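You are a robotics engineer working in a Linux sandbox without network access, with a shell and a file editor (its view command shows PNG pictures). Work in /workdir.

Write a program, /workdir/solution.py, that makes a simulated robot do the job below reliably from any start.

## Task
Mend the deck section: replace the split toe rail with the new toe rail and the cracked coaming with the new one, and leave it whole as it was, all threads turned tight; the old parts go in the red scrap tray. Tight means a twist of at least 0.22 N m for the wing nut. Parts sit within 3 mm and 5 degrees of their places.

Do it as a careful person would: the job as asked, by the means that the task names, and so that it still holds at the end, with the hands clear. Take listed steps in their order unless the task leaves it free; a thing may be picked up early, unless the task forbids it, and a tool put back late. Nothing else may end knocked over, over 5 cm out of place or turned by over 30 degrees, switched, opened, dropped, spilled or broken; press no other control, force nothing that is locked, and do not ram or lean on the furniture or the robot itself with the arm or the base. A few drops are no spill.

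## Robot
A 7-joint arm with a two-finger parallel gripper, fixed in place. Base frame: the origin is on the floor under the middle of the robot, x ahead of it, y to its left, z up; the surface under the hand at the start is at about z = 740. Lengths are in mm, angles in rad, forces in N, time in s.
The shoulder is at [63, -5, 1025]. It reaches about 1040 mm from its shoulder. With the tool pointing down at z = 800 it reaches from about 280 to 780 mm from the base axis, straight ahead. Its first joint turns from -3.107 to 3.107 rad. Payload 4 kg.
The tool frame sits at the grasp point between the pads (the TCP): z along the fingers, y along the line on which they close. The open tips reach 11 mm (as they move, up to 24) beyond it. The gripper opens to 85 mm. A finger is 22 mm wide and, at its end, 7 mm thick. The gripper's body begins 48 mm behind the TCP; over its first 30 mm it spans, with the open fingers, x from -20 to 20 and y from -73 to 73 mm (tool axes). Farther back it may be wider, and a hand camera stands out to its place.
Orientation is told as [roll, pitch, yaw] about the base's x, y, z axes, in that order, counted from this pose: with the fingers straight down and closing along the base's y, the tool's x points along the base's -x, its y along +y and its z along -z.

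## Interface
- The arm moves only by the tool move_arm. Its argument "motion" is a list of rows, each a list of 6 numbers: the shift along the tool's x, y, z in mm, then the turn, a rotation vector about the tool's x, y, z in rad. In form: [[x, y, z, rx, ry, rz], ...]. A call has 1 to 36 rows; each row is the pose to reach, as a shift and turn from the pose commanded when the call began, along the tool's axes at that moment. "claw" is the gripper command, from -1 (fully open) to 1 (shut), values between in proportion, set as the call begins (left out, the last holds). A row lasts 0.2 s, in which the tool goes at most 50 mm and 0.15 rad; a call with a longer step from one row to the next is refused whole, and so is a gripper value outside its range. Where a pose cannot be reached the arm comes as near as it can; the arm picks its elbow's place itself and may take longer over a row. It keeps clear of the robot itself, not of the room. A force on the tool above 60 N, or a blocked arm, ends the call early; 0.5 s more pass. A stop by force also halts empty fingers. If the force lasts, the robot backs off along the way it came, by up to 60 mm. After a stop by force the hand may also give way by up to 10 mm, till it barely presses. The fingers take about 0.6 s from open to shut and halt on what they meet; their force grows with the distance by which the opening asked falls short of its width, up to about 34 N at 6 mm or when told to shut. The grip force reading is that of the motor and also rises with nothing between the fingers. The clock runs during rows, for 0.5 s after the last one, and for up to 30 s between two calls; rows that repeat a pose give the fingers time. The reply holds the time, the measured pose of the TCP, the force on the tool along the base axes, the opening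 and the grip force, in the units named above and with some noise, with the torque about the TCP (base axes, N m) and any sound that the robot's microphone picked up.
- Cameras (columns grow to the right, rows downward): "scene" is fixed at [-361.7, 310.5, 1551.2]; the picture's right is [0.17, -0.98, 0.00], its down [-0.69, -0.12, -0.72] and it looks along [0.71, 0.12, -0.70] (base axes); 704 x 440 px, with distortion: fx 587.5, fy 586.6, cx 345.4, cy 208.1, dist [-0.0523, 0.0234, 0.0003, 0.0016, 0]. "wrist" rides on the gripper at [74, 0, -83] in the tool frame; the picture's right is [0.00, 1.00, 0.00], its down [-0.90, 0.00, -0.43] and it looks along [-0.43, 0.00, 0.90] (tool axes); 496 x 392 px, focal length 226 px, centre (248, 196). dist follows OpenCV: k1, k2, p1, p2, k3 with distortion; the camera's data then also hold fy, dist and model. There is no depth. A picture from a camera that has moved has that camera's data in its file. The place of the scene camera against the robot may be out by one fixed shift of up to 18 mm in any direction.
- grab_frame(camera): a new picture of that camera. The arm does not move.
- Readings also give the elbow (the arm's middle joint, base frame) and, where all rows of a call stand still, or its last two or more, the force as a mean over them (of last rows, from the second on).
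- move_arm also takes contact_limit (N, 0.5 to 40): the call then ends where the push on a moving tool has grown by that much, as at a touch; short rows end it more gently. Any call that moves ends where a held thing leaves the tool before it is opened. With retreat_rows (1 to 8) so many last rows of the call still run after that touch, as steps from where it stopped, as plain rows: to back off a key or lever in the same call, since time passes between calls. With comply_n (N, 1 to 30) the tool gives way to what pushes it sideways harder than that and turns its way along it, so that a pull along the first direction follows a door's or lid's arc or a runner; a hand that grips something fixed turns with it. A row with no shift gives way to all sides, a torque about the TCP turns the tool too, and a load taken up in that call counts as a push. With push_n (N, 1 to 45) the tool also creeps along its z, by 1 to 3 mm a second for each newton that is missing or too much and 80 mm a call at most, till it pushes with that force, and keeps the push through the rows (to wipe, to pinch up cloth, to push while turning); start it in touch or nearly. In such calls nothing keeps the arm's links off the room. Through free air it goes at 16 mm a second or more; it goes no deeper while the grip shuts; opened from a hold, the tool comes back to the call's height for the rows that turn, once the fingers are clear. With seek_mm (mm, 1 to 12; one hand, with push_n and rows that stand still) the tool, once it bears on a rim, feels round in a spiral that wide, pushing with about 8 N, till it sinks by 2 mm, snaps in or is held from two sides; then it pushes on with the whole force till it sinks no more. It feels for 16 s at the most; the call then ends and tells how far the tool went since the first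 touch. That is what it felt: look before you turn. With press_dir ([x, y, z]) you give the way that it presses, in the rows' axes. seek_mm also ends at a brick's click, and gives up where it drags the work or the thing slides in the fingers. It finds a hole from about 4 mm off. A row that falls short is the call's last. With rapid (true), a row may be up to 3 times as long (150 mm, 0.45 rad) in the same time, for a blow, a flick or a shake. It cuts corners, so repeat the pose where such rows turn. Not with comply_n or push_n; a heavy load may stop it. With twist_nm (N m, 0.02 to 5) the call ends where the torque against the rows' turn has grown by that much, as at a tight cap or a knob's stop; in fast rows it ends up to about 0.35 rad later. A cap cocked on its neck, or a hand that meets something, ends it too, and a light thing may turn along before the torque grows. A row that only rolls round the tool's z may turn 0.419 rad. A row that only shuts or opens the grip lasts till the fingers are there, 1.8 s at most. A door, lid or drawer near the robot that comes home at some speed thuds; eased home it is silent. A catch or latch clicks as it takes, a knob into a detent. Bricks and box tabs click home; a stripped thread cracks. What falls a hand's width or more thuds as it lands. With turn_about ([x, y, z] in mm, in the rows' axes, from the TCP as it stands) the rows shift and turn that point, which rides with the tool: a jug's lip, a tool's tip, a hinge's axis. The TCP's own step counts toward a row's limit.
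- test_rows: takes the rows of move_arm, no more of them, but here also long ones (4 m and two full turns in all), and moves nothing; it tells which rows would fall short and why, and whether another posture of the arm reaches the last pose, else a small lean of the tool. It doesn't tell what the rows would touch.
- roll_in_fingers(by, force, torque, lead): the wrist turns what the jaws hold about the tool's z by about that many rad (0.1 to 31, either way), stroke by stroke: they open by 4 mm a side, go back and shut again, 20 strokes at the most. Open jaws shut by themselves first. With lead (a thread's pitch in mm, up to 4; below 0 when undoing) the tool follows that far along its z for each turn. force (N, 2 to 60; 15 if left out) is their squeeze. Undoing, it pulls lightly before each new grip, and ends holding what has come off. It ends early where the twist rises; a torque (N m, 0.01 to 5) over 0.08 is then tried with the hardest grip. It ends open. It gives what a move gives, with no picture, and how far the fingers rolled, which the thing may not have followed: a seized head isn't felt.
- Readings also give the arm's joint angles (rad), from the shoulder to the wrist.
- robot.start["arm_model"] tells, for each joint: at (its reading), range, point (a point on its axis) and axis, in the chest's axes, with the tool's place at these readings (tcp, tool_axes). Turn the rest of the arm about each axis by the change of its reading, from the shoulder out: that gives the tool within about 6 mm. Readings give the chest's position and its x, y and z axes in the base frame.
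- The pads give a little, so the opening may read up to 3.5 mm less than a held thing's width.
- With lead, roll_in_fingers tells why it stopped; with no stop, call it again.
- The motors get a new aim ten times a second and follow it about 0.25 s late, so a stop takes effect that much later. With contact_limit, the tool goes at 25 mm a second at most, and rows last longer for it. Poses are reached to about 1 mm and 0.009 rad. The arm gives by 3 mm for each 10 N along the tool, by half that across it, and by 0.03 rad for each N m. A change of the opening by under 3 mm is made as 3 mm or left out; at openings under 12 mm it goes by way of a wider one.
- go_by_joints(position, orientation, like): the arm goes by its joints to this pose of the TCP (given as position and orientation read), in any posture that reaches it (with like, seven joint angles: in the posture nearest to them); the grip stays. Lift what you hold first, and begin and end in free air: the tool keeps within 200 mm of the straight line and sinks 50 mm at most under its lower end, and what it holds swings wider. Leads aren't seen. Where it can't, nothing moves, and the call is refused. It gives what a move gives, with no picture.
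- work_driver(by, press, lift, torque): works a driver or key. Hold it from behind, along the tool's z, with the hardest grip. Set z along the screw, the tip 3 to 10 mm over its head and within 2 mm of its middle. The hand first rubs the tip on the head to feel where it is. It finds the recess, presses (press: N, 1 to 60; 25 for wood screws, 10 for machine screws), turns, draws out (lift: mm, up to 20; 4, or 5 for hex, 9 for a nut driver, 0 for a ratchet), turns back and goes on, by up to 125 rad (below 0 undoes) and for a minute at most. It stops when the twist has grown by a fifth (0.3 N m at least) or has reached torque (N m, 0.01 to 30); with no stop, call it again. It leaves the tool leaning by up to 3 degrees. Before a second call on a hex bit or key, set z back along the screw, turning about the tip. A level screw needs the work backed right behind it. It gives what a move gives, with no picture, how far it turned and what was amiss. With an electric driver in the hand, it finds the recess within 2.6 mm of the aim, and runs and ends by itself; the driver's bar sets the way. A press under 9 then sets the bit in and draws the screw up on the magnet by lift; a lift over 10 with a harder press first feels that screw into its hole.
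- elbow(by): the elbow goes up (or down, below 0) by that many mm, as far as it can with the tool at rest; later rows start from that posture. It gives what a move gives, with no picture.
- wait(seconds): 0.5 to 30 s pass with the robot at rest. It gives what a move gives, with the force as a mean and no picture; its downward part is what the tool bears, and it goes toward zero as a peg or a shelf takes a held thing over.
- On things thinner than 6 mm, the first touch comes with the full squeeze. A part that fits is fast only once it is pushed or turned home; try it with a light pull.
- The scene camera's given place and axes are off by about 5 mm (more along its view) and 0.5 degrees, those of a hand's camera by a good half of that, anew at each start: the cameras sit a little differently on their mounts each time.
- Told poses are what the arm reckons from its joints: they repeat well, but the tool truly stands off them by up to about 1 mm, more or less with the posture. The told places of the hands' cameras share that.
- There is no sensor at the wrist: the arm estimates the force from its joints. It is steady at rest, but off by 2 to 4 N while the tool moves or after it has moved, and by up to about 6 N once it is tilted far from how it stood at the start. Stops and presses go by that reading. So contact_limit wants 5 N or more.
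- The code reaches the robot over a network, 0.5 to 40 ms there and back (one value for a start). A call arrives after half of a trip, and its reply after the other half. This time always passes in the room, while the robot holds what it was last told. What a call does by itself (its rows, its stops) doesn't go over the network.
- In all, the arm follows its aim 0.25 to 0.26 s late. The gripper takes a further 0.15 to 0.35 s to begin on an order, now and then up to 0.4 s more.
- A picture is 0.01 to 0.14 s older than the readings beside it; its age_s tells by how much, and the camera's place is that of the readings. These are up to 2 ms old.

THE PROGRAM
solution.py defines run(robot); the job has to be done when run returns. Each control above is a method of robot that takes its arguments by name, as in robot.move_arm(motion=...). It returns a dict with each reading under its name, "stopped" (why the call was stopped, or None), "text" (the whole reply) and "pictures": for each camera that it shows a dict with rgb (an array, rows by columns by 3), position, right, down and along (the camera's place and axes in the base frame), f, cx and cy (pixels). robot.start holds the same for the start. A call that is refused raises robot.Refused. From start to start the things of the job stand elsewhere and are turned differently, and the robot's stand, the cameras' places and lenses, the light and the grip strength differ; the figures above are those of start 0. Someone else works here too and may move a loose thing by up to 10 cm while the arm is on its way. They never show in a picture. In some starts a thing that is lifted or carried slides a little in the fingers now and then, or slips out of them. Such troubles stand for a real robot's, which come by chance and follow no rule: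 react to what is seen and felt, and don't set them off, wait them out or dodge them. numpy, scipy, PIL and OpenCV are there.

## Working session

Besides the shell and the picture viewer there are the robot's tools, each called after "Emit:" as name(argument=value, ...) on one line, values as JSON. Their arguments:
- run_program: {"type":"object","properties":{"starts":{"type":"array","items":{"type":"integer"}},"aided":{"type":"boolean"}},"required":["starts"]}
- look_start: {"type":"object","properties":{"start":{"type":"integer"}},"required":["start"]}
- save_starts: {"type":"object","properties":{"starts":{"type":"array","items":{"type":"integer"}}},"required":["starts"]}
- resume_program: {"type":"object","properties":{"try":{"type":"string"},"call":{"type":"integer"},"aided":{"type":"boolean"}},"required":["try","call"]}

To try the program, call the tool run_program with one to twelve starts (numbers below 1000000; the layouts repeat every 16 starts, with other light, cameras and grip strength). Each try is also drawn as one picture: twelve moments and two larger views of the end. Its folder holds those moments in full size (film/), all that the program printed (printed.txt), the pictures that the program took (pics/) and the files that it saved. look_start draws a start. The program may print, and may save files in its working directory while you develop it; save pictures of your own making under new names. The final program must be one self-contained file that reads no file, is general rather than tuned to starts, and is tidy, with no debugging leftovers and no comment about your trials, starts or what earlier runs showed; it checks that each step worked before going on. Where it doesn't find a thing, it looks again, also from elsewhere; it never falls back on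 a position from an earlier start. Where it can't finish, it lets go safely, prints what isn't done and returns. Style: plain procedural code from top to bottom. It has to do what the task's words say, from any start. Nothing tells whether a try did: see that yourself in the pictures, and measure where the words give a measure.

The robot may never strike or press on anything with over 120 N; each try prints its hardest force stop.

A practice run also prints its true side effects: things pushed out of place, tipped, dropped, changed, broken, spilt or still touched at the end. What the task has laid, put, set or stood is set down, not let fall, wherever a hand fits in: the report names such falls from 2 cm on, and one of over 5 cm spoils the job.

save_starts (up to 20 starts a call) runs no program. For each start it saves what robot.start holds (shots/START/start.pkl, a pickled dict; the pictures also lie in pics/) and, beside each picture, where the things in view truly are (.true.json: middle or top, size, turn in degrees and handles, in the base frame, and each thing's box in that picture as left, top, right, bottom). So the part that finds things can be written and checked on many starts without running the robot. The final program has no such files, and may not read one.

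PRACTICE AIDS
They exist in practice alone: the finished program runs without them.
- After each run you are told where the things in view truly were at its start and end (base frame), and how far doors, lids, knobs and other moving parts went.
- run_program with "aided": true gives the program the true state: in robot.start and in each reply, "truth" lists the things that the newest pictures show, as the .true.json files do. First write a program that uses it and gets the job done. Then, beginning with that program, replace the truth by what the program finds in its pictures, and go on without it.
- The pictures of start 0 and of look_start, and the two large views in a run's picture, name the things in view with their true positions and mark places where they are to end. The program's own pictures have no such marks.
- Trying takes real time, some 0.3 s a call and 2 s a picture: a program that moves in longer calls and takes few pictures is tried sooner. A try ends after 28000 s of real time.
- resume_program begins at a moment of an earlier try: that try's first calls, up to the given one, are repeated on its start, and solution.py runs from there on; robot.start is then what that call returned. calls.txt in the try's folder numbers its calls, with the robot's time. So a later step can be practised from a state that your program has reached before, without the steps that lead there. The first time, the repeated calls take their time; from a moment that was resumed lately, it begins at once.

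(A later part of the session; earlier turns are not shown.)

```bash
cd /workdir; cat dev/c_vision.py
```

```text
# ---------------------------------------------------------------- seeing

# A tint is the logarithm of red and of blue over green, less that of the table. The tint of each
# thing lies near a line from its dullest to its richest look; the last number tells how near.
COLOURS = {NEW_RAIL: ((0.55, -0.6), (0.75, -1.1), 0.13), NEW_COAMING: ((0.7, -0.42), (1.15, -0.75), 0.13),
           OLD_RAIL: ((0.31, -0.3), (0.35, -0.37), 0.05), OLD_COAMING: ((0.31, -0.3), (0.35, -0.37), 0.05),
           TRACK: ((0.22, -0.16), (0.4, -0.4), 0.08), CAP: ((0.37, -0.46), (0.47, -0.7), 0.07),
           TRAY: ((0.9, -0.29), (1.6, -0.45), 0.11)}
BRASS = np.array([0.65, -1.05])


def make_view(picture, opening):
    """A wrist picture with its camera's frame and its colours counted from those of the table."""
    rgb = np.asarray(picture['rgb'], np.float32)
    light = np.log(cv2.GaussianBlur(rgb, (0, 0), 0.7) + 4)
    tint = light[..., ::2] - light[..., 1:2]
    blueness = tint[..., 1] - tint[..., 0]
    blue = (blueness > max(0.15, 0.6 * np.percentile(blueness, 97))) & (rgb[..., 2] > 50)
    if blue.mean() > 0.08:
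        S['table tint'] = np.median(tint[blue], axis=0)
    tint = tint - S.get('table tint', np.array([-0.21, 0.15], np.float32))
    axes = np.array([picture['right'], picture['down'], picture['along']], float).T
    return dict(image=np.sqrt(cv2.GaussianBlur(rgb, (0, 0), 0.6)), tint=tint.astype(np.float32),
                camera=frame(picture['position'], axes), f=picture['f'], open=past_fingers(rgb.shape[:2], opening),
                centre=np.array([picture['cx'], picture['cy']], float) - 0.5)


def past_fingers(shape, opening):
    """The pixels of a wrist picture that the fingers leave free."""
    rows, columns = np.indices(shape)
    beside = np.abs(columns - shape[1] / 2) > 0.8 * opening - 5
    return ((rows < np.interp(opening, [32, 50, 85], [372, 352, 327]))
            & ~(beside & (rows > np.interp(opening, [30, 85], [210, 222]))))


def snap():
    send([S['aim']])
    picture = S['robot'].grab_frame(camera='wrist')['pictures']['wrist']
    S['view'] = make_view(picture, S['width'])
    S['eye'] = np.linalg.inv(tool_frame(S['now'])) @ S['view']['camera']
    return S['view']


def camera_of(view, mount=None):
    return nudged(view['camera'], S['mount'] if mount is None else mount)


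def project(view, points, mount=None):
    camera = camera_of(view, mount)
    local = (points - camera[:3, 3]) @ camera[:3, :3]
    return view['centre'] + view['f'] * local[..., :2] / np.maximum(local[..., 2:], 1e-3)


def sample(image, pixels):
    """The image at these pixels, and zero outside it."""
    flat = np.clip(pixels, -9, 9999).reshape(-1, 2).astype(np.float32)
    padded = np.resize(flat, (len(flat) // 500 + 1, 500, 2))
    values = cv2.remap(image.astype(np.float32), padded, None, cv2.INTER_LINEAR)
    return values.reshape(-1, *image.shape[2:])[:len(flat)].reshape(pixels.shape[:-1] + image.shape[2:])


def in_picture(view, pixels):
    return sample(view['open'], pixels) > 0.99


def in_sight(view, points, skip=()):
    eye = camera_of(view)[:3, 3]
    return in_picture(view, project(view, points)) & (entry(eye, points - eye, -0.8, skip) > 0.995)


def tableness(view):
    return np.clip((0.24 - np.linalg.norm(view['tint'], axis=-1)) / 0.1, 0, 1)


def likeness(view, name):
    """For each pixel, from 0 to 1, how well it has the colour of this thing."""
    dull, rich, near = COLOURS[name]
    line, tint = np.subtract(rich, dull), view['tint'] - dull
    off = tint - np.clip(tint @ line / (line @ line), 0, 1)[..., None] * line
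    return np.clip(2.5 - 2 * np.linalg.norm(off, axis=-1) / near, 0, 1)


def seen_from_above(views, masks, height, unseen):
    """The masks laid out on the map at this height, as a mean over the views that show each cell."""
    points, total, count = map_points(height), 0.0, 0.0
    for view, mask in zip(views, masks):
        pixels = project(view, points)
        shown = in_picture(view, pixels)
        total, count = total + shown * sample(mask, pixels), count + shown
    return np.where(count > 0, total / np.maximum(count, 1), unseen).astype(np.float32)


def outline_table(views):
    """Marks the table on the map, as the hull of all that shows its blue."""
    blue = seen_from_above(views, [tableness(view) > 0.5 for view in views], TABLE, 0) > 0.3
    cells = np.argwhere(cv2.erode(np.uint8(blue), np.ones((5, 5))))[:, ::-1].astype(np.int32)
    if len(cells):
        cv2.fillConvexPoly(S['table'], cv2.convexHull(cells), 1)


def likely_places(views, name, height, width, count=3):
    """Level frames at this height where a face of the thing's length and this width has its colour."""
    layer = seen_from_above(views, [likeness(view, name) for view in views], height, 0.3) - 0.3
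    length = SIZES[name][0]
    reach = int(np.hypot(length, width) / 2 / MAP_CELL) + 5
    cells = MAP_CELL * lattice(*[np.arange(-reach, reach + 1)] * 2).reshape(2 * reach + 1, -1, 2)
    yaws, scores = np.arange(0, PI, PI / 72), []
    for yaw in yaws:
        beyond = (np.abs(cells @ turned(yaw)[:2, :2]) - [length / 2, width / 2]).max(-1)
        inner, ring = np.clip(0.5 - beyond / MAP_CELL, 0, 1), (beyond > 2) & (beyond < 16)
        scores.append(cv2.filter2D(layer, -1, inner / inner.sum() - 0.6 * ring / ring.sum(),
                                   borderType=cv2.BORDER_CONSTANT))
    best, which, points, places = np.max(scores, 0), np.argmax(scores, 0), map_points(height), []
    best *= S['table']
    while len(places) < count and best.max() > 0.2:
        cell = np.unravel_index(best.argmax(), MAP_SHAPE)
        places.append(frame(points[cell], turned(yaws[which[cell]])))
        best[np.linalg.norm(points - points[cell], axis=-1) < 90] = 0
    return places


def rectangle(length, width, height, gap):
    """Points round a level rectangle, each with the way that its edge runs."""
    xs, ys = spaced(4 - length / 2, length / 2 - 4, gap), spaced(4 - width / 2, width / 2 - 4, gap / 2)
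    return np.vstack([lattice(xs, [-width / 2, width / 2], [height], [1], [0], [0]),
                      lattice([-length / 2, length / 2], ys, [height], [0], [1], [0])])


def outline(name):
    """Points on the edges of a thing, in its own frame, each with the way that its edge runs."""
    length, width, height = SIZES[name]
    if name == DECK:
        return np.vstack([rectangle(length, width, height / 2, 12), rectangle(341, 60, height / 2, 12)])
    if name == TRAY:
        rim = rectangle(length - 4, width - 4, height / 2 - 1, 12)
        return rim[(np.abs(rim[:, :2]) < [length / 2 - 16, width / 2 - 16]).any(1)]
    round_hole = np.arange(0, 2 * PI, PI / 8)
    cos, sin, flat = np.cos(round_hole), np.sin(round_hole), 0 * round_hole
    edges = [rectangle(length, width, z, 10) for z in (-height / 2, height / 2)]
    edges += [np.c_[x + HOLE_RADIUS * cos, HOLE_RADIUS * sin, flat + z, -sin, cos, flat]
              for x in (-HOLE_AT, HOLE_AT) for z in (-height / 2, height / 2)]
    edges.append(lattice([-length / 2, length / 2], [-width / 2, width / 2],
                         spaced(4 - height / 2, height / 2 - 4, 8), [0], [0], [1]))
    return np.vstack(edges)


def edges_near(view, points, ways, reach):
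    """The sharpest edge across each of these edge points: its pixel, its normal and its sharpness."""
    pixels = project(view, points)
    along = project(view, points + ways) - pixels
    along /= np.linalg.norm(along, axis=1, keepdims=True) + 1e-9
    across = along[:, ::-1] * [1, -1]
    steps = np.arange(-reach - 1, reach + 1.1, 0.5)
    lines = pixels[:, None] + steps[:, None] * across[:, None]
    profile = sum(sample(view['image'], lines + side * along[:, None]) for side in (-1, 0, 1)) / 3
    slope = np.linalg.norm(profile[:, 2:] - profile[:, :-2], axis=-1)
    before, middle, after = slope[:, :-2], slope[:, 1:-1], slope[:, 2:]
    peaks = middle * ((middle >= before) & (middle > after))
    pick = (np.minimum(peaks, 1.5) + 0.1 * peaks) * np.exp(-(steps[2:-2] / reach) ** 2)
    at = np.arange(len(points)), pick.argmax(1)
    bend = np.minimum(before[at] - 2 * middle[at] + after[at], -1e-6)
    offset = steps[2:-2][at[1]] + 0.5 * np.clip((before[at] - after[at]) / (2 * bend), -0.5, 0.5)
    return pixels + offset[:, None] * across, across, peaks[at]


def fit(views, names, spread, mount_spread=np.zeros(6), reaches=(10, 6, 3, 2)):
    """Moves the things as one until their edges lie on those in the views.

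    The spreads tell how far the first thing and the camera's mount may be off along their own axes.
    Returns the share of the edge points in sight that have an edge on them: of those on lengthwise
    edges or of the others, whichever is less.
    """
    origin, mount = PLACES[names[0]], S['mount']
    within = {name: np.linalg.inv(origin) @ PLACES[name] for name in names}
    points = np.vstack([moved(within[name], outline(name)[:, :3]) for name in names])
    ways = np.vstack([outline(name)[:, 3:] @ within[name][:3, :3].T for name in names])
    scale, state = np.r_[spread, mount_spread], np.zeros(12)

    def misses(trial):
        where, change = nudged(origin, (trial * scale)[:6]), (trial * scale)[6:]
        return np.concatenate([((project(view, moved(where, own), mount + change) - pixels) * across).sum(1)
                               for view, own, pixels, across in found])

    for reach in reaches:
        where, found, shown, sharp = PLACES[names[0]], [], [], []
        for view in views:
            visible = in_sight(view, moved(where, points))
            if visible.any():
                pixels, across, sharpness = edges_near(view, moved(where, points[visible]),
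                                                       ways[visible] @ where[:3, :3].T, reach)
                clear = sharpness > 0.3
                found.append((view, points[visible][clear], pixels[clear], across[clear]))
                shown += list(np.abs(ways[visible, 0]) > 0.99)
                sharp += list(clear)
        if sum(sharp) < 20:
            return 0.0
        for _ in range(5):
            miss = misses(state)
            slopes = np.stack([(misses(state + 1e-3 * unit) - miss) / 1e-3 if size else 0 * miss
                               for unit, size in zip(np.eye(12), scale)], 1)
            weighted = slopes.T / (1 + (3 * miss / reach) ** 2)
            state -= np.linalg.solve(weighted @ slopes + np.eye(12), weighted @ miss + state)
        S['mount'] = mount + (state * scale)[6:]
        PLACES.update({name: nudged(origin, (state * scale)[:6]) @ within[name] for name in names})
    lengthwise, hit = np.array(shown), np.array(sharp)
    distance = np.linalg.norm(views[0]['camera'][:3, 3] - origin[:3, 3])
    hit[hit.copy()] = np.abs(misses(state)) < max(1.4, 1.4 * views[0]['f'] / distance)
    return min(hit[group].mean() for group in (lengthwise, ~lengthwise) if group.sum() >= 6)


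def has_colour(view, name):
    """Whether what shows of the thing's place has the thing's colour."""
    points = moved(PLACES[name], skin(name) * [0.97, 0.6, 1])
    points = points[in_sight(view, points)]
    return len(points) > 10 and sample(likeness(view, name), project(view, points)).mean() > 0.4


def silhouettes(view, names, margin):
    """The pixels on which these things lie, each grown by the margin."""
    cover = np.zeros(view['open'].shape, np.uint8)
    for name in set(names) & set(PLACES):
        for middle, size in boxes_of(name):
            corners = moved(PLACES[name], middle + lattice(*[(-h, h) for h in np.array(size) / 2 + margin]))
            if (moved(np.linalg.inv(camera_of(view)), corners)[:, 2] > 10).all():
                cv2.fillConvexPoly(cover, cv2.convexHull(np.rint(project(view, corners)).astype(np.int32)), 1)
    return cover > 0


def brassiness(view):
    """For each pixel, from 0 to 1, how far it stands out from its surroundings toward brass."""
    coded = np.clip(128 + 80 * view['tint'], 0, 255).astype(np.uint8)
    around = (np.dstack([cv2.medianBlur(coded[..., i].copy(), 51) for i in (0, 1)]) - 128.0) / 80
    toward = BRASS - around
    share = ((view['tint'] - around) * toward).sum(-1) / np.maximum((toward ** 2).sum(-1), 0.15)
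    return np.clip((share - 0.08) / 0.5, 0, 1)


def fit_for_brass(view, nut, more=()):
    """The pixels where brass would be this nut: not those of the other nuts or of wood of that colour."""
    wood = silhouettes(view, [NEW_RAIL, NEW_COAMING, *more], 3) & ~silhouettes(view, [TRACK], -2)
    return view['open'] & ~wood & ~silhouettes(view, set(NUTS) - {nut}, 2)


def brass_spots(views, nut):
    """Upright frames for the nut at the specks of brass on the table or the deck, the clearest first."""
    specks = []
    for view in views:
        brass = brassiness(view) * fit_for_brass(view, nut, [CAP])
        speck = cv2.GaussianBlur(brass, (0, 0), 4) - cv2.GaussianBlur(brass, (0, 0), 16)
        rows, columns = np.nonzero((speck == cv2.dilate(speck, np.ones((25, 25)))) & (speck > 0.15))
        camera = camera_of(view)
        ways = np.c_[(np.c_[columns, rows] - view['centre']) / view['f'], np.ones(len(rows))] @ camera[:3, :3].T
        far = np.minimum((TABLE + 7 - camera[2, 3]) / np.minimum(ways[:, 2], -0.1),
                         entry(camera[:3, 3], ways, 4, [nut]))
        specks += zip(-speck[rows, columns], map(tuple, camera[:3, 3] + far[:, None] * ways))
    spots = []
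    for _, spot in sorted(specks):
        spot = np.array(spot)
        if (on_map(S['table'], spot) and on_map(S['clutter'], spot) < TABLE + 100
                and all(np.linalg.norm(spot[:2] - other[:2, 3]) > 25 for other in spots)):
            spots.append(frame(spot))
    return spots


def nut_rests(nut, place):
    """The ways in which the nut can rest at this place: on a stud, upright or on its side."""
    for other in NUTS:
        if np.linalg.norm(seat(other)[:2, 3] - place[:2]) < 9:
            return [frame(seat(other)[:3, 3] + THREAD * UP, turned(yaw)) for yaw in np.arange(0, PI, PI / 8)]
    floor = np.r_[place[:2], ground(place[None], 0, [nut], False)[0]]
    return ([frame(floor + SIZES[nut][2] / 2 * UP, turned(yaw)) for yaw in np.arange(0, PI, PI / 8)]
            + [frame(floor + 7 * UP, turned(yaw) @ spin([LYING, 0, 0])) for yaw in np.arange(0, 2 * PI, PI / 8)])


def nut_pieces():
    """The boss, the wings and the mouth of the hole as convex bodies, in the nut's own frame."""
    angles = np.arange(0, 2 * PI, PI / 8)
    rings = [np.c_[radius * np.cos(angles), radius * np.sin(angles), z + 0 * angles]
             for radius, z in ((8.3, -10.5), (7, 1.5), (4.5, 1.5))]
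    profile = [(7, -9.5), (14, -6.5), (20.5, 2.5), (20.5, 7.5), (18, 10.5), (14, 9.5), (7, -0.5)]
    wing = np.array([(x, y, z) for x, z in profile for y in (-1.8, 1.8)])
    return [np.vstack(rings[:2]), wing, wing * [-1, 1, 1], rings[2]]


def climb(score, start, spread, rounds=12, tries=30):
    """The frame near this one with the best score, found by ever narrower random trials."""
    def tried(change):
        return frame(start[:3, 3] + change[:3], spin(change[3:]) @ start[:3, :3])

    chance, mean, spread = np.random.default_rng(0), np.zeros(6), np.array(spread, float)
    for _ in range(rounds):
        trials = mean + spread * chance.standard_normal((tries, 6))
        best = trials[np.argsort([-score(tried(trial)) for trial in trials])[:tries // 5]]
        mean, spread = best.mean(0), 0.4 * spread + 0.6 * best.std(0)
    return tried(mean)


def fit_nut(view, nut):
    """Moves the nut until its shape covers the brass in the view; returns how well they overlap."""
    pieces, place = nut_pieces(), PLACES[nut][:3, 3]
    middle, zoom = project(view, place), 2 * np.linalg.norm(camera_of(view)[:3, 3] - place) / view['f']
    window = middle + (lattice(np.arange(160), np.arange(160))[:, ::-1].reshape(160, 160, 2) - 80) / zoom
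    brass, telling = sample(brassiness(view), window), sample(fit_for_brass(view, nut), window)

    def shape_at(where):
        shape = np.zeros((160, 160), np.uint8)
        for piece, mark in zip(pieces, (1, 1, 1, 2)):
            corners = 80 + zoom * (project(view, moved(where, piece)) - middle)
            cv2.fillConvexPoly(shape, cv2.convexHull(np.rint(8 * corners).astype(np.int32)), mark, shift=3)
        return shape

    def gain(where):
        inside = shape_at(where) == 1
        return ((brass[inside] - 0.45) * telling[inside]).sum()

    def overlap(where):
        shape = shape_at(where)
        near = cv2.dilate(np.uint8(shape > 0), np.ones((21, 21))) * (shape == 0)
        return ((brass * telling)[shape == 1].sum()
                / ((0.25 + 0.75 * telling)[shape == 1].sum() + (brass * telling * near).sum() + 1))

    starts = sorted(nut_rests(nut, place), key=gain)
    starts = [PLACES[nut]] + [[s for s in starts if s[2, 2] > 0.9][-1]] + [s for s in starts if s[2, 2] < 0.9][-2:]
    best = max((climb(gain, start, [4, 4, 0, 0, 0, 0.25]) for start in starts), key=overlap)
    if overlap(best) < 0.62:
        leaning = climb(gain, best, [3, 3, 0, 0.4, 0.4, 0.3], 20, 50)
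        best = leaning if overlap(leaning) > overlap(best) + 0.1 else best
    PLACES[nut] = best
    return overlap(best)


def map_table(views):
    """Maps the bare table, and how high unknown things on it may reach, by where its blue shows."""
    outline_table(views)
    blues = [tableness(view) for view in views]
    bare = seen_from_above(views, [blue > 0.5 for blue in blues], TABLE, 0) > 0.05
    strange = seen_from_above(views, [view['open'] & ~silhouettes(view, PLACES, 6) for view in views], TABLE, 0) > 0.05
    points = map_points(TABLE)
    behind = moved(np.linalg.inv(PLACES[DECK]), points)[..., 1] > -SIZES[DECK][1] / 2
    solid = cv2.morphologyEx(np.uint8(strange & ~bare & behind), cv2.MORPH_OPEN, np.ones((4, 4))) > 0
    heights = np.full(MAP_SHAPE, TABLE, np.float32)
    for height in np.arange(TABLE + 20, TABLE + 300, 20):
        heights[solid] = height
        for view, blue in zip(views, blues):
            solid[solid] = sample(blue * view['open'], project(view, map_points(height)[solid])) < 0.5
    S['clutter'] = cv2.dilate(heights, np.ones((5, 5)))
    S['table edge'] = MAP_CELL * cv2.distanceTransform(np.uint8(bare | behind), cv2.DIST_L2, 5)
    S['bare'] = MAP_CELL * cv2.distanceTransform(np.uint8(bare), cv2.DIST_L2, 5)
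```

```bash
cd /workdir; cat dev/d_find.py
```

```text
# ---------------------------------------------------------------- getting about

def pivoted(angle):
    """The held thing's frame in the tool's frame, had it tipped this far between the pads."""
    pads = frame([0, 0, 10])
    return pads @ frame(np.zeros(3), spin([0, angle, 0])) @ np.linalg.inv(pads) @ np.linalg.inv(S['grasp'])


def riding_points():
    """The hand and what it holds, with room for that to tip, as points in the tool frame."""
    points = [hand_points(S['width'])]
    if S['held']:
        points += [moved(pivoted(angle), skin(S['held'], 16)) for angle in (-S['sway'], S['sway'])]
    return np.vstack(points)


def cleared(poses, margin):
    """The poses, raised over what lies under them and drawn into the arm's reach."""
    poses, points = np.array(poses), riding_points()
    for _ in range(3):
        poses[:, 2] += np.maximum(0, margin - headroom(poses, points, margin, [S['held']]))
        if all(overreach(pose) <= 0 and not cramped(pose) for pose in poses):
            break
        poses = np.array([drawn_in(pose) for pose in poses])
    return poses


def travel(goal, margin=12.0):
    """Goes to the pose through free air, over whatever is in the way and no higher than that needs."""
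    if abs(S['joints'][2]) > 0.6:
        take_readings(S['robot'].elbow(by=300))
    start, best = S['aim'], None
    stride = 1 if S['held'] else 2
    inward = np.r_[SHOULDER[:2] - (start + goal)[:2] / 2, 0, 0, 0, 0]
    for pull, share in itertools.product((0, 90), (0.5, 0, 1)):
        via = (start + goal) / 2 + pull * inward / np.linalg.norm(inward)
        via[5] = start[5] + share * (goal[5] - start[5])
        poses = cleared([start] + path(via, goal, step=23, swing=0.14 / stride), margin)
        heights = np.minimum(np.maximum.accumulate(poses[:, 2]), np.maximum.accumulate(poses[::-1, 2])[::-1])
        poses[:, 2] = maximum_filter1d(heights, 2 * stride + 1)
        cost = len(poses) + heights.max() / 8
        if best is None or cost < best[0]:
            best = cost, [drawn_in(pose) for pose in [*poses[:-1:stride], poses[-1]]]
        if heights.max() < max(start[2], goal[2], TABLE + 200) + 30:
            break
    if not go(*best[1], goal, step=30 if S['held'] else 48):
        raise Trouble('the arm was stopped on its way: ' + S['stopped'])
    S['aim'] = S['aim'] + 0.3 * (S['now'] - S['aim'])


def look_from(pose):
    travel(cleared([pose], 25)[0], 20)
    return snap()


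def high_pose(azimuth, lean):
    return hand(SHOULDER + [470 * np.cos(azimuth), 470 * np.sin(azimuth), 95], azimuth - PI, lean)


def pose_over(place, yaw, distance, lean=0.4):
    """A pose from which the camera sees the place at this distance, a little over the picture's middle."""
    axes = axes_of([0, 0, 0, 0, lean, yaw])
    return pose_of(place - axes @ (CAMERA_IN_TOOL + distance * np.array([-0.3, 0, 0.954])), axes)


def straighten_arm():
    """Brings the arm to its plain posture, elbow up and the last joint in the middle of its range."""
    for azimuth in (np.clip(heading(S['now'][:3] - SHOULDER), -0.1, 1.3), 0.9, 0.5, 0.1):
        pose = high_pose(azimuth, 0.3)
        try:
            reply = S['robot'].go_by_joints(position=list(pose[:3]), orientation=[0, pose[4], wrap(pose[5])],
                                            like=[azimuth, 0.2, 0, 1.3, 0, 1.3, 0])
        except S['robot'].Refused:
            continue
        S['aim'] = pose
        take_readings(reply)
        return
    go(high_pose(0.6, 0.3))


# ---------------------------------------------------------------- finding things

LEVEL = np.array([15, 15, 0, 0, 0, 0.1])
DECK_PARTS = [OLD_RAIL, TRACK, OLD_COAMING, CAP]


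def lying_places(views, name):
    """Where the thing may stand on the table, by its colour."""
    height = SIZES[name][2]
    return [place @ frame(-height / 2 * UP)
            for place in likely_places(views, name, TABLE + height, SIZES[name][1])]


def recognise(view, name):
    """Whether the view shows the thing near its last known place, which is then put right."""
    last = PLACES[name]
    if name in NUTS:
        if fit_nut([view], name, [5, 5, 0, 0, 0, 0.3]) > 0.55:
            rested = S['rested'].get(name, PLACES[name])[:3, 3]
            if np.linalg.norm(rested - PLACES[name][:3, 3]) < 2.5:
                PLACES[name][:3, 3] = rested
            return True
    else:
        if fit([view], [name], LEVEL) > 0.55 and has_colour(view, name):
            return True
        for place in lying_places([view], name):
            PLACES[name] = place if place[:, 0] @ last[:, 0] > 0 else nudged(place, [0, 0, 0, 0, 0, PI])
            if (np.linalg.norm(place[:2, 3] - last[:2, 3]) < 150
                    and fit([view], [name], LEVEL) > 0.65 and has_colour(view, name)):
                return True
    PLACES[name] = last
    return False


def look_at(name):
    """Takes a picture from where the most of the thing's place shows."""
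    where, options = PLACES[name], []
    distance = 170 if name in NUTS else 340 if name == TRAY else 290 + SIZES[name][2] / 2
    points = moved(where, skin(name, 14) * [1.1, 1.5, 1.02])
    view = dict(S['view'], open=past_fingers(S['view']['open'].shape, S['width']))
    for turn, lean in itertools.product(np.arange(4) * PI / 2, (0.4, 0.15, 0.7)):
        pose = cleared([pose_over(where[:3, 3], heading(where[:, 0]) + turn, distance, lean)], 25)[0]
        view['camera'] = tool_frame(pose) @ S['eye']
        far = np.linalg.norm(view['camera'][:3, 3] - where[:3, 3]) / distance
        cost = (far + abs(lean - 0.4) + 0.08 * abs(pose[5] - S['aim'][5]) + 0.06 * abs(wrist_twist(pose))
                - 4 * in_sight(view, points, [name]).mean() + 9 * (abs(wrist_twist(pose)) > 2.5))
        options.append((cost, len(options), pose))
    return look_from(min(options)[2])


def search(name, views):
    """Looks closely at each place where these views may show the thing, until it is found."""
    for place in lying_places(views, name):
        PLACES[name] = place
        if recognise(look_at(name), name) or recognise(look_at(name), name):
            return True
    PLACES.pop(name, None)
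    return False


def sweeps():
    """Gives ever more views of the table from high up."""
    views = []
    for lean, azimuths in ((0.3, (1.4, 0.65, -0.1)), (0.65, (-0.7, 0.1, 0.9, 1.7)), (0.1, (1.9, 1.0, 0.3, -0.6))):
        views = views + [look_from(high_pose(azimuth, lean)) for azimuth in azimuths]
        outline_table(views)
        yield views


def locate(name):
    """Finds the thing anew, where it was last known or elsewhere."""
    if name in S['fallen']:
        S['fallen'].discard(name)
        dropped = PLACES[name].copy()
        dropped[2, 3] = TABLE + 30
        for yaw, lean in ((0, 0.7), (PI / 2, 0.2), (-PI / 2, 0.2)):
            look_from(pose_over(dropped[:3, 3], heading(dropped[:2, 3]) - PI + yaw, 330, lean))
        PLACES[name] = S['rested'].pop(name, seat(name))
    if name in PLACES and recognise(look_at(name), name):
        return
    if name in NUTS or not any(search(name, views) for views in sweeps()):
        raise Lost('the %s was not found' % name)


def set_deck(where):
    PLACES[DECK] = where
    PLACES.update({name: seat(name) for name in DECK_PARTS + NUTS})


def find_deck(views):
    """Finds the deck by its yellow cap, and from close views of it also how the camera truly sits."""
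    for place in likely_places(views, CAP, TABLE + 138, SIZES[CAP][1]):
        fits = []
        for flip in (0, PI):
            set_deck(nudged(place, [0, 0, -SIZES[CAP][2] / 2, 0, 0, flip]) @ frame(-np.array(SEATS[CAP])))
            fits.append((fit(views, [DECK] + DECK_PARTS, LEVEL, reaches=(8, 6, 4, 3)), flip, PLACES[DECK]))
        set_deck(max(fits)[2])
        close = [look_from(pose_at(PLACES[DECK] @ tool_frame(np.array(pose))))
                 for pose in ([60, -57, 180, 0, 0, PI], [0, 0, 240, 0, 0, -PI / 2],
                              [0, -57, 220, 0, 0.35, -PI / 2], [-60, -57, 180, 0, 0, 0])]
        for depth in (0, -8, 8):
            S['mount'] = np.r_[0, 0, depth, 0, 0, 0.0]
            set_deck(max(fits)[2])
            if fit(close, [DECK] + DECK_PARTS, LEVEL, np.r_[3, 3, 7, [0.006] * 3], (10, 8, 6, 4, 3, 2, 2)) > 0.7:
                set_deck(PLACES[DECK])
                return close
    S['mount'] = np.zeros(6)
    PLACES.clear()
    return []


def survey():
    """Finds the deck, the tray and the new parts, and maps the rest of the table."""
    straighten_arm()
    for views in sweeps():
        for name in (TRAY, NEW_RAIL, NEW_COAMING):
            for place in lying_places(views, name)[:1]:
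                PLACES[name] = place
        close = find_deck(views)
        if close:
            break
    else:
        raise Trouble('the deck was not found')
    map_table(views + close)
    for name in (TRAY, NEW_RAIL, NEW_COAMING):
        locate(name)
        close.append(S['view'])
    map_table(views + close)
```

```bash
cd /workdir; cat dev/e_handle.py dev/f_job.py
```

```text
# ---------------------------------------------------------------- picking up and setting down

NUT_GRIP = 16.0
SWAY = 0.14
PROBES = [(0, 0), (1, 0), (-1, 0), (0, 1), (0, -1), (1, 1), (-1, -1), (1, -1), (-1, 1),
          (2, 0), (-2, 0), (3, 0), (-3, 0)]


def grasps(name):
    """The ways to grip an upright thing from above: a cost and the tool's frame in the thing's frame."""
    if name in NUTS:
        return [(20 * abs(skew), tool_frame(np.array([0, 0, NUT_GRIP, 0, 0, side + skew])))
                for side in (0, PI) for skew in (0, -0.3, 0.3)]
    _, width, height = SIZES[name]
    found = []
    for side, shift, lean in itertools.product((0, PI), (0, 10, 20, 35, 50, -10, -20, -35, -50),
                                               (0, 0.15, 0.3, 0.45)):
        lowest = 1.5 - height / 2 + tip_reach(width) * np.cos(lean) + 11 * np.sin(lean)
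        grasp = tool_frame(np.array([-shift * np.cos(side), 0, max(height / 2 - 3, lowest), 0, lean, side]))
        hole = moved(np.linalg.inv(grasp), [-HOLE_AT * np.cos(side), 0, height / 2]) - CAMERA_IN_TOOL
        hidden = hole[0] > 0.19 * hole[2]
        found.append(((shift * height / 500) ** 2 + (shift / 30) ** 2 + 3 * hidden
                      + (lean / (0.2 if height < 20 else 0.5)) ** 2, grasp))
    return found


def lift_needed(name, where):
    """How far the thing has to rise from there to be clear of its neighbours."""
    points = moved(where, skin(name, 14))
    return max(20, (ground(points, 12, [name]) - points[:, 2]).max() + 14)


def hand_fits(pose, name, opening):
    """Whether the hand can reach the pose from above, and open and shut there."""
    points = np.vstack([hand_points(opening), hand_points(SIZES[name][1])])
    return in_reach(pose) and headroom([pose], points, 2.5, [name])[0] > 0.5


def plan_grasp(name, targets):
    """The best grip that suits both where the thing is and one of the targets, with that target."""
    options, lift = [], lift_needed(name, PLACES[name])
    for rank, target in enumerate(targets):
        drop = lift_needed(name, target)
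        for cost, grasp in grasps(name):
            here, there = pose_at(PLACES[name] @ grasp), pose_at(target @ grasp)
            if in_reach(raised(here, lift)) and in_reach(raised(there, drop)):
                turn = abs(there[5] - here[5]) + 0.5 * (abs(wrist_twist(here)) + abs(wrist_twist(there)))
                for spare in (24, 16, 9):
                    options.append((cost + 0.5 * turn + 0.05 * rank + 40 / spare, len(options),
                                    grasp, target, SIZES[name][1] + spare, here, there))
    for _, _, grasp, target, opening, here, there in sorted(options)[:1500]:
        if hand_fits(here, name, opening) and hand_fits(there, name, opening):
            return grasp, target, opening
    return None


def both_ways(targets):
    return [nudged(target, [0, 0, 0, 0, 0, flip]) for target in targets for flip in (0, PI)]


def lower(depth, limit, step=2.0):
    """Goes down until the hand feels a push; returns how far short of the depth it ended."""
    goal = raised(S['aim'], -depth)
    go(goal, step=step, contact_limit=limit)
    return S['now'][2] - goal[2]


def pick_up(name, targets):
    """Grips the thing so that it can go to one of the targets, and returns that target."""
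    plan = plan_grasp(name, targets)
    if plan is None:
        raise Trouble('no grip on the %s suits both its place and its goal' % name)
    grasp, target, opening = plan
    set_opening(opening)
    planned = PLACES[name]
    clear = SIZES[name][2] / 2 - grasp[2, 3] + tip_reach(opening) + 16
    travel(raised(pose_at(planned @ grasp), clear), 8)
    if not recognise(snap(), name) or np.abs(PLACES[name] - planned).max() > 6:
        raise Trouble('the %s is not where it was' % name)
    pose = pose_at(PLACES[name] @ grasp)
    go(raised(pose, clear - 6))
    if not go(pose, step=5, contact_limit=12) and S['now'][2] > pose[2] + 2.5:
        raise Trouble('the fingers struck something at the %s' % name)
    set_opening(0)
    if abs(S['width'] - SIZES[name][1] + 0.5) > 2.5:
        raise Trouble('the fingers did not close on the %s' % name)
    offset = np.linalg.inv(PLACES[name] @ grasp) @ tool_frame(S['now'])
    S['rested'][name] = PLACES[name]
    S.update(held=name, opening=opening, grasp=grasp @ frame(offset[:3, 3] * [1, 0, 1]), sway=SWAY)
    go(raised(S['aim'], lift_needed(name, PLACES[name])), step=15)
    if name in BARS and not check_in_hand():
        raise Trouble('the %s tipped in the fingers' % name)
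    return target


def check_in_hand():
    """Looks how the held bar sits between the fingers, where it may have slid or tipped."""
    name = S['held']
    view, before, best = snap(), PLACES[name], (0.55, 0, PLACES[name])
    for rank, (angle, shift) in enumerate(itertools.product((0, 0.15, -0.15, 0.35, -0.35, 0.6, -0.6, 0.9, -0.9),
                                                            (0, -12, 12))):
        PLACES[name] = nudged(tool_frame(S['now']) @ pivoted(angle), [shift, 0, 0, 0, 0, 0])
        best = max(best, (fit([view], [name], [6, 1, 2, 0, 0.03, 0.01], reaches=(16, 10, 6, 3, 2)), -rank - 1,
                          PLACES[name]))
        if best[0] > 0.75:
            break
    slide = np.linalg.inv(before) @ best[2]
    tip = Rotation.from_matrix(slide[:3, :3]).as_rotvec()[1]
    PLACES[name] = before
    if abs(tip) > 0.13:
        S['sway'] = abs(tip) + SWAY
        return False
    sunk, tip = slide[2, 3] * (abs(slide[2, 3]) > 7), tip * (abs(tip) > 0.06)
    PLACES[name] = nudged(before, [slide[0, 3], 0, sunk, 0, tip, 0])
    S.update(grasp=np.linalg.inv(PLACES[name]) @ tool_frame(S['now']), sway=SWAY)
    return True


def carry_to(target):
    """Brings the held thing over the target, clear of all that stands there; tells whether it hangs level."""
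    name = S['held']
    height = lift_needed(name, target)
    travel(raised(pose_at(target @ S['grasp']), height + SIZES[name][0] / 2 * np.sin(S['sway'] - SWAY / 2)))
    level = name in NUTS or check_in_hand()
    if level:
        go(raised(pose_at(target @ S['grasp']), height))
    return level


def let_go():
    """Opens the fingers and lifts them clear of what they held."""
    name, S['held'] = S['held'], None
    set_opening(S['opening'])
    top = moved(PLACES[name], skin(name))[:, 2].max()
    go(raised(S['aim'], max(10, top + tip_reach(S['opening']) + 14 - S['aim'][2])))


def set_down(target):
    """Puts the held thing down at the target and lets go once it stands."""
    name = S['held']
    carry_to(target)
    for _ in range(2):
        short = lower(S['now'][2] - pose_at(target @ S['grasp'])[2] + 8, 8, step=3)
        if short < 13:
            break
    if short > (26 if name in NUTS else 16):
        go(raised(S['aim'], 15))
        raise Trouble('something is in the way under the %s' % name)
    let_go()
    PLACES[name] = S['rested'][name] = target


def free_spots(name, near, count, kept=None):
    """Places on the bare table where the thing can wait, the nearest to this point first."""
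    deck, margin = PLACES[DECK], 18 if name in NUTS else 10
    base = skin(name, 20)
    base = base[base[:, 2] < 0.01 - SIZES[name][2] / 2]
    height = TABLE + SIZES[name][2] / 2 - deck[2, 3]
    places = moved(deck, lattice(np.arange(-500, 501, 10), np.arange(-200, 301, 6), [height]))
    feet = places[:, None] + base @ deck[:3, :3].T
    free = on_map(S['bare'], feet).min(1) > margin
    if kept is not None:
        free &= (np.abs(moved(np.linalg.inv(kept), places))[:, :2] > [200, 60]).any(1)
    edge = on_map(S['table edge'], feet).min(1)
    cost = np.linalg.norm(places - near, axis=1) + 2 * np.maximum(0, (90 if name in NUTS else 45) - edge)
    plain = [grasp for _, grasp in sorted(grasps(name), key=lambda pair: pair[0])[:6 if name in NUTS else 2]]
    spots = []
    for index in sorted(np.flatnonzero(free), key=cost.__getitem__):
        spot = frame(places[index], deck[:3, :3])
        poses = [pose for pose in (pose_at(spot @ grasp) for grasp in plain) if in_reach(raised(pose, 70))]
        if (2 * len(poses) >= len(plain) and ground(feet[index], margin, [name]).max() <= TABLE
                and all(hand_fits(pose, name, SIZES[name][1] + 28) for pose in poses)):
            spots.append(spot)
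            if len(spots) == count:
                break
    return spots


def park(near, kept=None):
    """Sets what the hand holds down on a free spot of the table."""
    name = S['held']
    options = [(abs(pose_at(spot @ S['grasp'])[5] - S['aim'][5]) + 0.1 * (rank // 2), rank, spot)
               for rank, spot in enumerate(both_ways(free_spots(name, near, 30, kept)))]
    for _, _, spot in sorted(options):
        pose = pose_at(spot @ S['grasp'])
        if in_reach(raised(pose, 50)) and hand_fits(pose, name, S['opening']):
            return set_down(spot)
    raise Trouble('there is no free spot for the %s' % name)


def tray_spots(name):
    """Places in the tray where the part can stand."""
    tray, spots = PLACES[TRAY], []
    for across in (36, -36, 46, -46, 20, -20, 0, 60, -60):
        height = TRAY_FLOOR + (SIZES[name][2] - SIZES[TRAY][2]) / 2
        spot = nudged(tray, [across, 0, height, 0, 0, PI / 2])
        if ground(moved(spot, skin(name)), 6, [name]).max() < TABLE + TRAY_FLOOR + 1:
            spots.append(spot)
    return both_ways(sorted(spots[:2], key=lambda spot: np.linalg.norm(spot[:2, 3] - PLACES[DECK][:2, 3]))
                     + spots[2:])


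def sink_onto(target, drop, limit, size):
    """Tries spots round the target until the held thing, at this height over it, sinks onto the studs."""
    name = S['held']
    for shift in PROBES:
        pose = pose_at(nudged(target, np.r_[size * shift[0], size * shift[1], 0, 0, 0, 0]) @ S['grasp'])
        go(raised(pose, drop + 5))
        lower(16, limit, step=1.5)
        if PLACES[name][2, 3] - target[2, 3] < drop - 3:
            return True
        go(raised(S['aim'], 8))
    return False


def onto_studs(target):
    """Lowers the held bar over both its studs, down to its seat, and lets go."""
    name = S['held']
    over = stud_top(name) - (target[2, 3] - SIZES[name][2] / 2)

    def height():
        return PLACES[name][2, 3] - target[2, 3]

    for _ in range(2):
        if not carry_to(target):
            raise Trouble('the %s tipped in the fingers' % name)
        if sink_onto(target, over, 14, 3.5):
            for _ in range(2):
                if height() > 4:
                    lower(height() + 8, 14, step=5)
            if height() < 8:
                let_go()
                PLACES[name] = target
                return
            go(raised(S['aim'], over + 20 - height()), step=20)
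    raise Trouble('the %s does not go over its studs' % name)


# ---------------------------------------------------------------- the wing nuts

PITCH = 1.25
TIGHT = 0.6
TURNING_GAP = 50.0


def stroke_ends(nut, height, yaw):
    """The two hand poses, half a turn apart, between which this nut is worked: the lesser yaw first."""
    pose = hand(seat(nut)[:3, 3] + (NUT_GRIP + height) * UP, yaw)
    if wrist_twist(pose) > 0:
        pose[5] -= PI
    return pose, pose + np.r_[0, 0, 0, 0, 0, PI]


def turn_to(pose, swing=0.4, **options):
    return send(path(pose, swing=swing), **options)


def grip_nut(nut):
    set_opening(0)
    if not 12.5 < S['width'] < 19:
        raise Trouble('the fingers did not close on the %s' % nut)


def comes_loose():
    """Pulls lightly at the gripped nut, and tells whether it follows."""
    pose, before = S['aim'].copy(), S['now'][2]
    pose[2] = before
    go(raised(pose, 2.5))
    if S['now'][2] - before > 1.4:
        return True
    go(pose)
    return False


def align_deck(nut, touches):
    """Sets the deck's frame by where the jaws, which centre themselves on a nut, have felt its stud."""
    across = np.array([axes_of(pose)[:2, 1] for pose in touches])
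    along = (across * np.array(touches)[:, :2]).sum(1)
    S['felt'][nut] = np.linalg.lstsq(across, along, rcond=None)[0]
    pair = [other for other in S['felt'] if SEATS[other][1] == SEATS[nut][1]]
    deck, felt = PLACES[DECK].copy(), np.array([S['felt'][other] for other in pair])
    if len(pair) == 2:
        deck[:3, :3] = turned(heading((felt[0] - felt[1]) * SEATS[pair[0]][0]))
    deck[:2, 3] += (felt - moved(deck, [SEATS[other] for other in pair])[:, :2]).mean(0)
    if np.abs(deck - PLACES[DECK]).max() < 4:
        PLACES[DECK] = deck


def unscrew(nut):
    """Undoes the nut by half turns, and lifts it off its stud."""
    yaw, touches = heading(PLACES[nut][:, 0]), []
    risen = PLACES[nut][2, 3] - seat(nut)[2, 3]
    set_opening(TURNING_GAP)
    travel(raised(stroke_ends(nut, risen, yaw)[0], 30), 8)
    if lower(30, 12, step=5) > 3:
        raise Trouble('the fingers struck something at the %s' % nut)
    for stroke in range(26):
        grip_nut(nut)
        start = stroke_ends(nut, risen, yaw)[0]
        risen = min(risen + PITCH / 2, THREAD)
        end = stroke_ends(nut, risen, yaw)[1]
        if stroke in (1, 2):
            touches.append(S['now'])
            turn_to((start + end) / 2)
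            touches.append(S['now'])
        turn_to(end)
        PLACES[nut] = frame(seat(nut)[:3, 3] + risen * UP, turned(yaw))
        if stroke == 2:
            align_deck(nut, touches + [S['now']])
        if risen > THREAD - 1.5 and comes_loose():
            S.update(held=nut, opening=44.0, sway=SWAY, grasp=tool_frame(np.array([0, 0, NUT_GRIP, 0, 0, 0])))
            S['screwed'].discard(nut)
            go(raised(S['aim'], 20), step=10)
            return
        set_opening(TURNING_GAP)
        turn_to(stroke_ends(nut, risen, yaw)[0])
    raise Trouble('the %s does not come off' % nut)


def start_thread(nut, target):
    """Sets the held nut on its stud and gives it a half turn; it then has to hold against a pull."""
    for _ in range(2):
        carry_to(target)
        if S['width'] > 12.5 and sink_onto(target, STUD_SPARE, 8, 1.5):
            turn_to(S['aim'] - np.r_[0, 0, PITCH / 2, 0, 0, PI])
            if not comes_loose():
                S['held'] = None
                S['screwed'].add(nut)
                return
            go(raised(S['aim'], 25), step=10)
    raise Trouble('the %s does not take the thread' % nut)


def tighten(nut):
    """Runs the nut, which the hand is at, down by half turns until it is tight."""
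    yaw, height = heading(PLACES[DECK][:, 0]), THREAD - PITCH / 2
    for _ in range(22):
        set_opening(TURNING_GAP)
        turn_to(stroke_ends(nut, height, yaw)[1])
        grip_nut(nut)
        height = max(height - PITCH / 2, 0)
        end = stroke_ends(nut, height, yaw)[0]
        while not turn_to(end, swing=0.1 if height < 1.5 else 0.3, twist_nm=TIGHT):
            further = S['aim'] - np.r_[0, 0, 0, 0, 0, 0.45]
            if not turn_to(further, swing=0.07, twist_nm=TIGHT - 0.1):
                PLACES[nut] = frame(seat(nut)[:3, 3], turned(S['aim'][5]))
                set_opening(TURNING_GAP)
                go(raised(S['aim'], 35))
                if height > 2.5:
                    raise Trouble('the %s binds before it is down' % nut)
                return
    raise Trouble('the %s does not get tight' % nut)


# ---------------------------------------------------------------- the job

def take_off_nut(nut):
    if nut in S['screwed']:
        strip = TRACK if nut in NUTS[:2] else CAP
        kept = free_spots(strip, seat(strip)[:3, 3], 1)
        unscrew(nut)
        park(seat(nut)[:3, 3], *kept)
    locate(nut)


def take_off_strip(name):
    locate(name)
    if PLACES[name][2, 3] > TABLE + 20:
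        set_down(pick_up(name, both_ways(free_spots(name, seat(name)[:3, 3], 4))))


def scrap(name):
    locate(TRAY)
    locate(name)
    target = pick_up(name, tray_spots(name))
    within = np.linalg.inv(PLACES[TRAY]) @ target
    carry_to(target)
    if not recognise(S['view'], TRAY):
        locate(TRAY)
    set_down(PLACES[TRAY] @ within)
    locate(name)


def fit_bar(name):
    locate(name)
    targets = [seat(name)]
    if name in (NEW_RAIL, NEW_COAMING) or not plan_grasp(name, targets):
        targets = both_ways(targets)
    onto_studs(pick_up(name, targets))


def fit_nut_on(nut):
    locate(nut)
    targets = both_ways([seat(nut)])
    pick_up(nut, targets)
    start_thread(nut, max(targets, key=lambda target: pose_at(target @ S['grasp'])[5]))
    tighten(nut)


def back_off():
    """Frees the hand after a step went wrong; what it still holds is set down first."""
    if S['held']:
        park(S['aim'][:3])
    set_opening(TURNING_GAP)
    go(drawn_in(raised(S['aim'], 50)))


def steps():
    for old, new, strip, nuts in ((OLD_RAIL, NEW_RAIL, TRACK, NUTS[:2]), (OLD_COAMING, NEW_COAMING, CAP, NUTS[2:])):
        yield from [(take_off_nut, nut) for nut in nuts]
        yield from [(take_off_strip, strip), (scrap, old), (fit_bar, new), (fit_bar, strip)]
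        yield from [(fit_nut_on, nut) for nut in nuts]


def do_step(step, name):
    for attempt in range(4):
        try:
            return step(name)
        except Trouble as trouble:
            print(trouble)
            back_off()
    raise Trouble('gave up')


def begin(robot):
    start = robot.start
    PLACES.clear()
    S.clear()
    S.update(robot=robot, held=None, screwed=set(NUTS), fallen=set(), rested={}, felt={}, mount=np.zeros(6),
             clutter=np.full(MAP_SHAPE, TABLE), table=np.zeros(MAP_SHAPE, np.uint8),
             aim=pose_of(np.array(start['position'], float), axes_of([0, 0, 0, *start['orientation']])))
    take_readings(start)


def run(robot):
    begin(robot)
    survey()
    for step, name in steps():
        do_step(step, name)
    travel(high_pose(0.6, 0.3))
```

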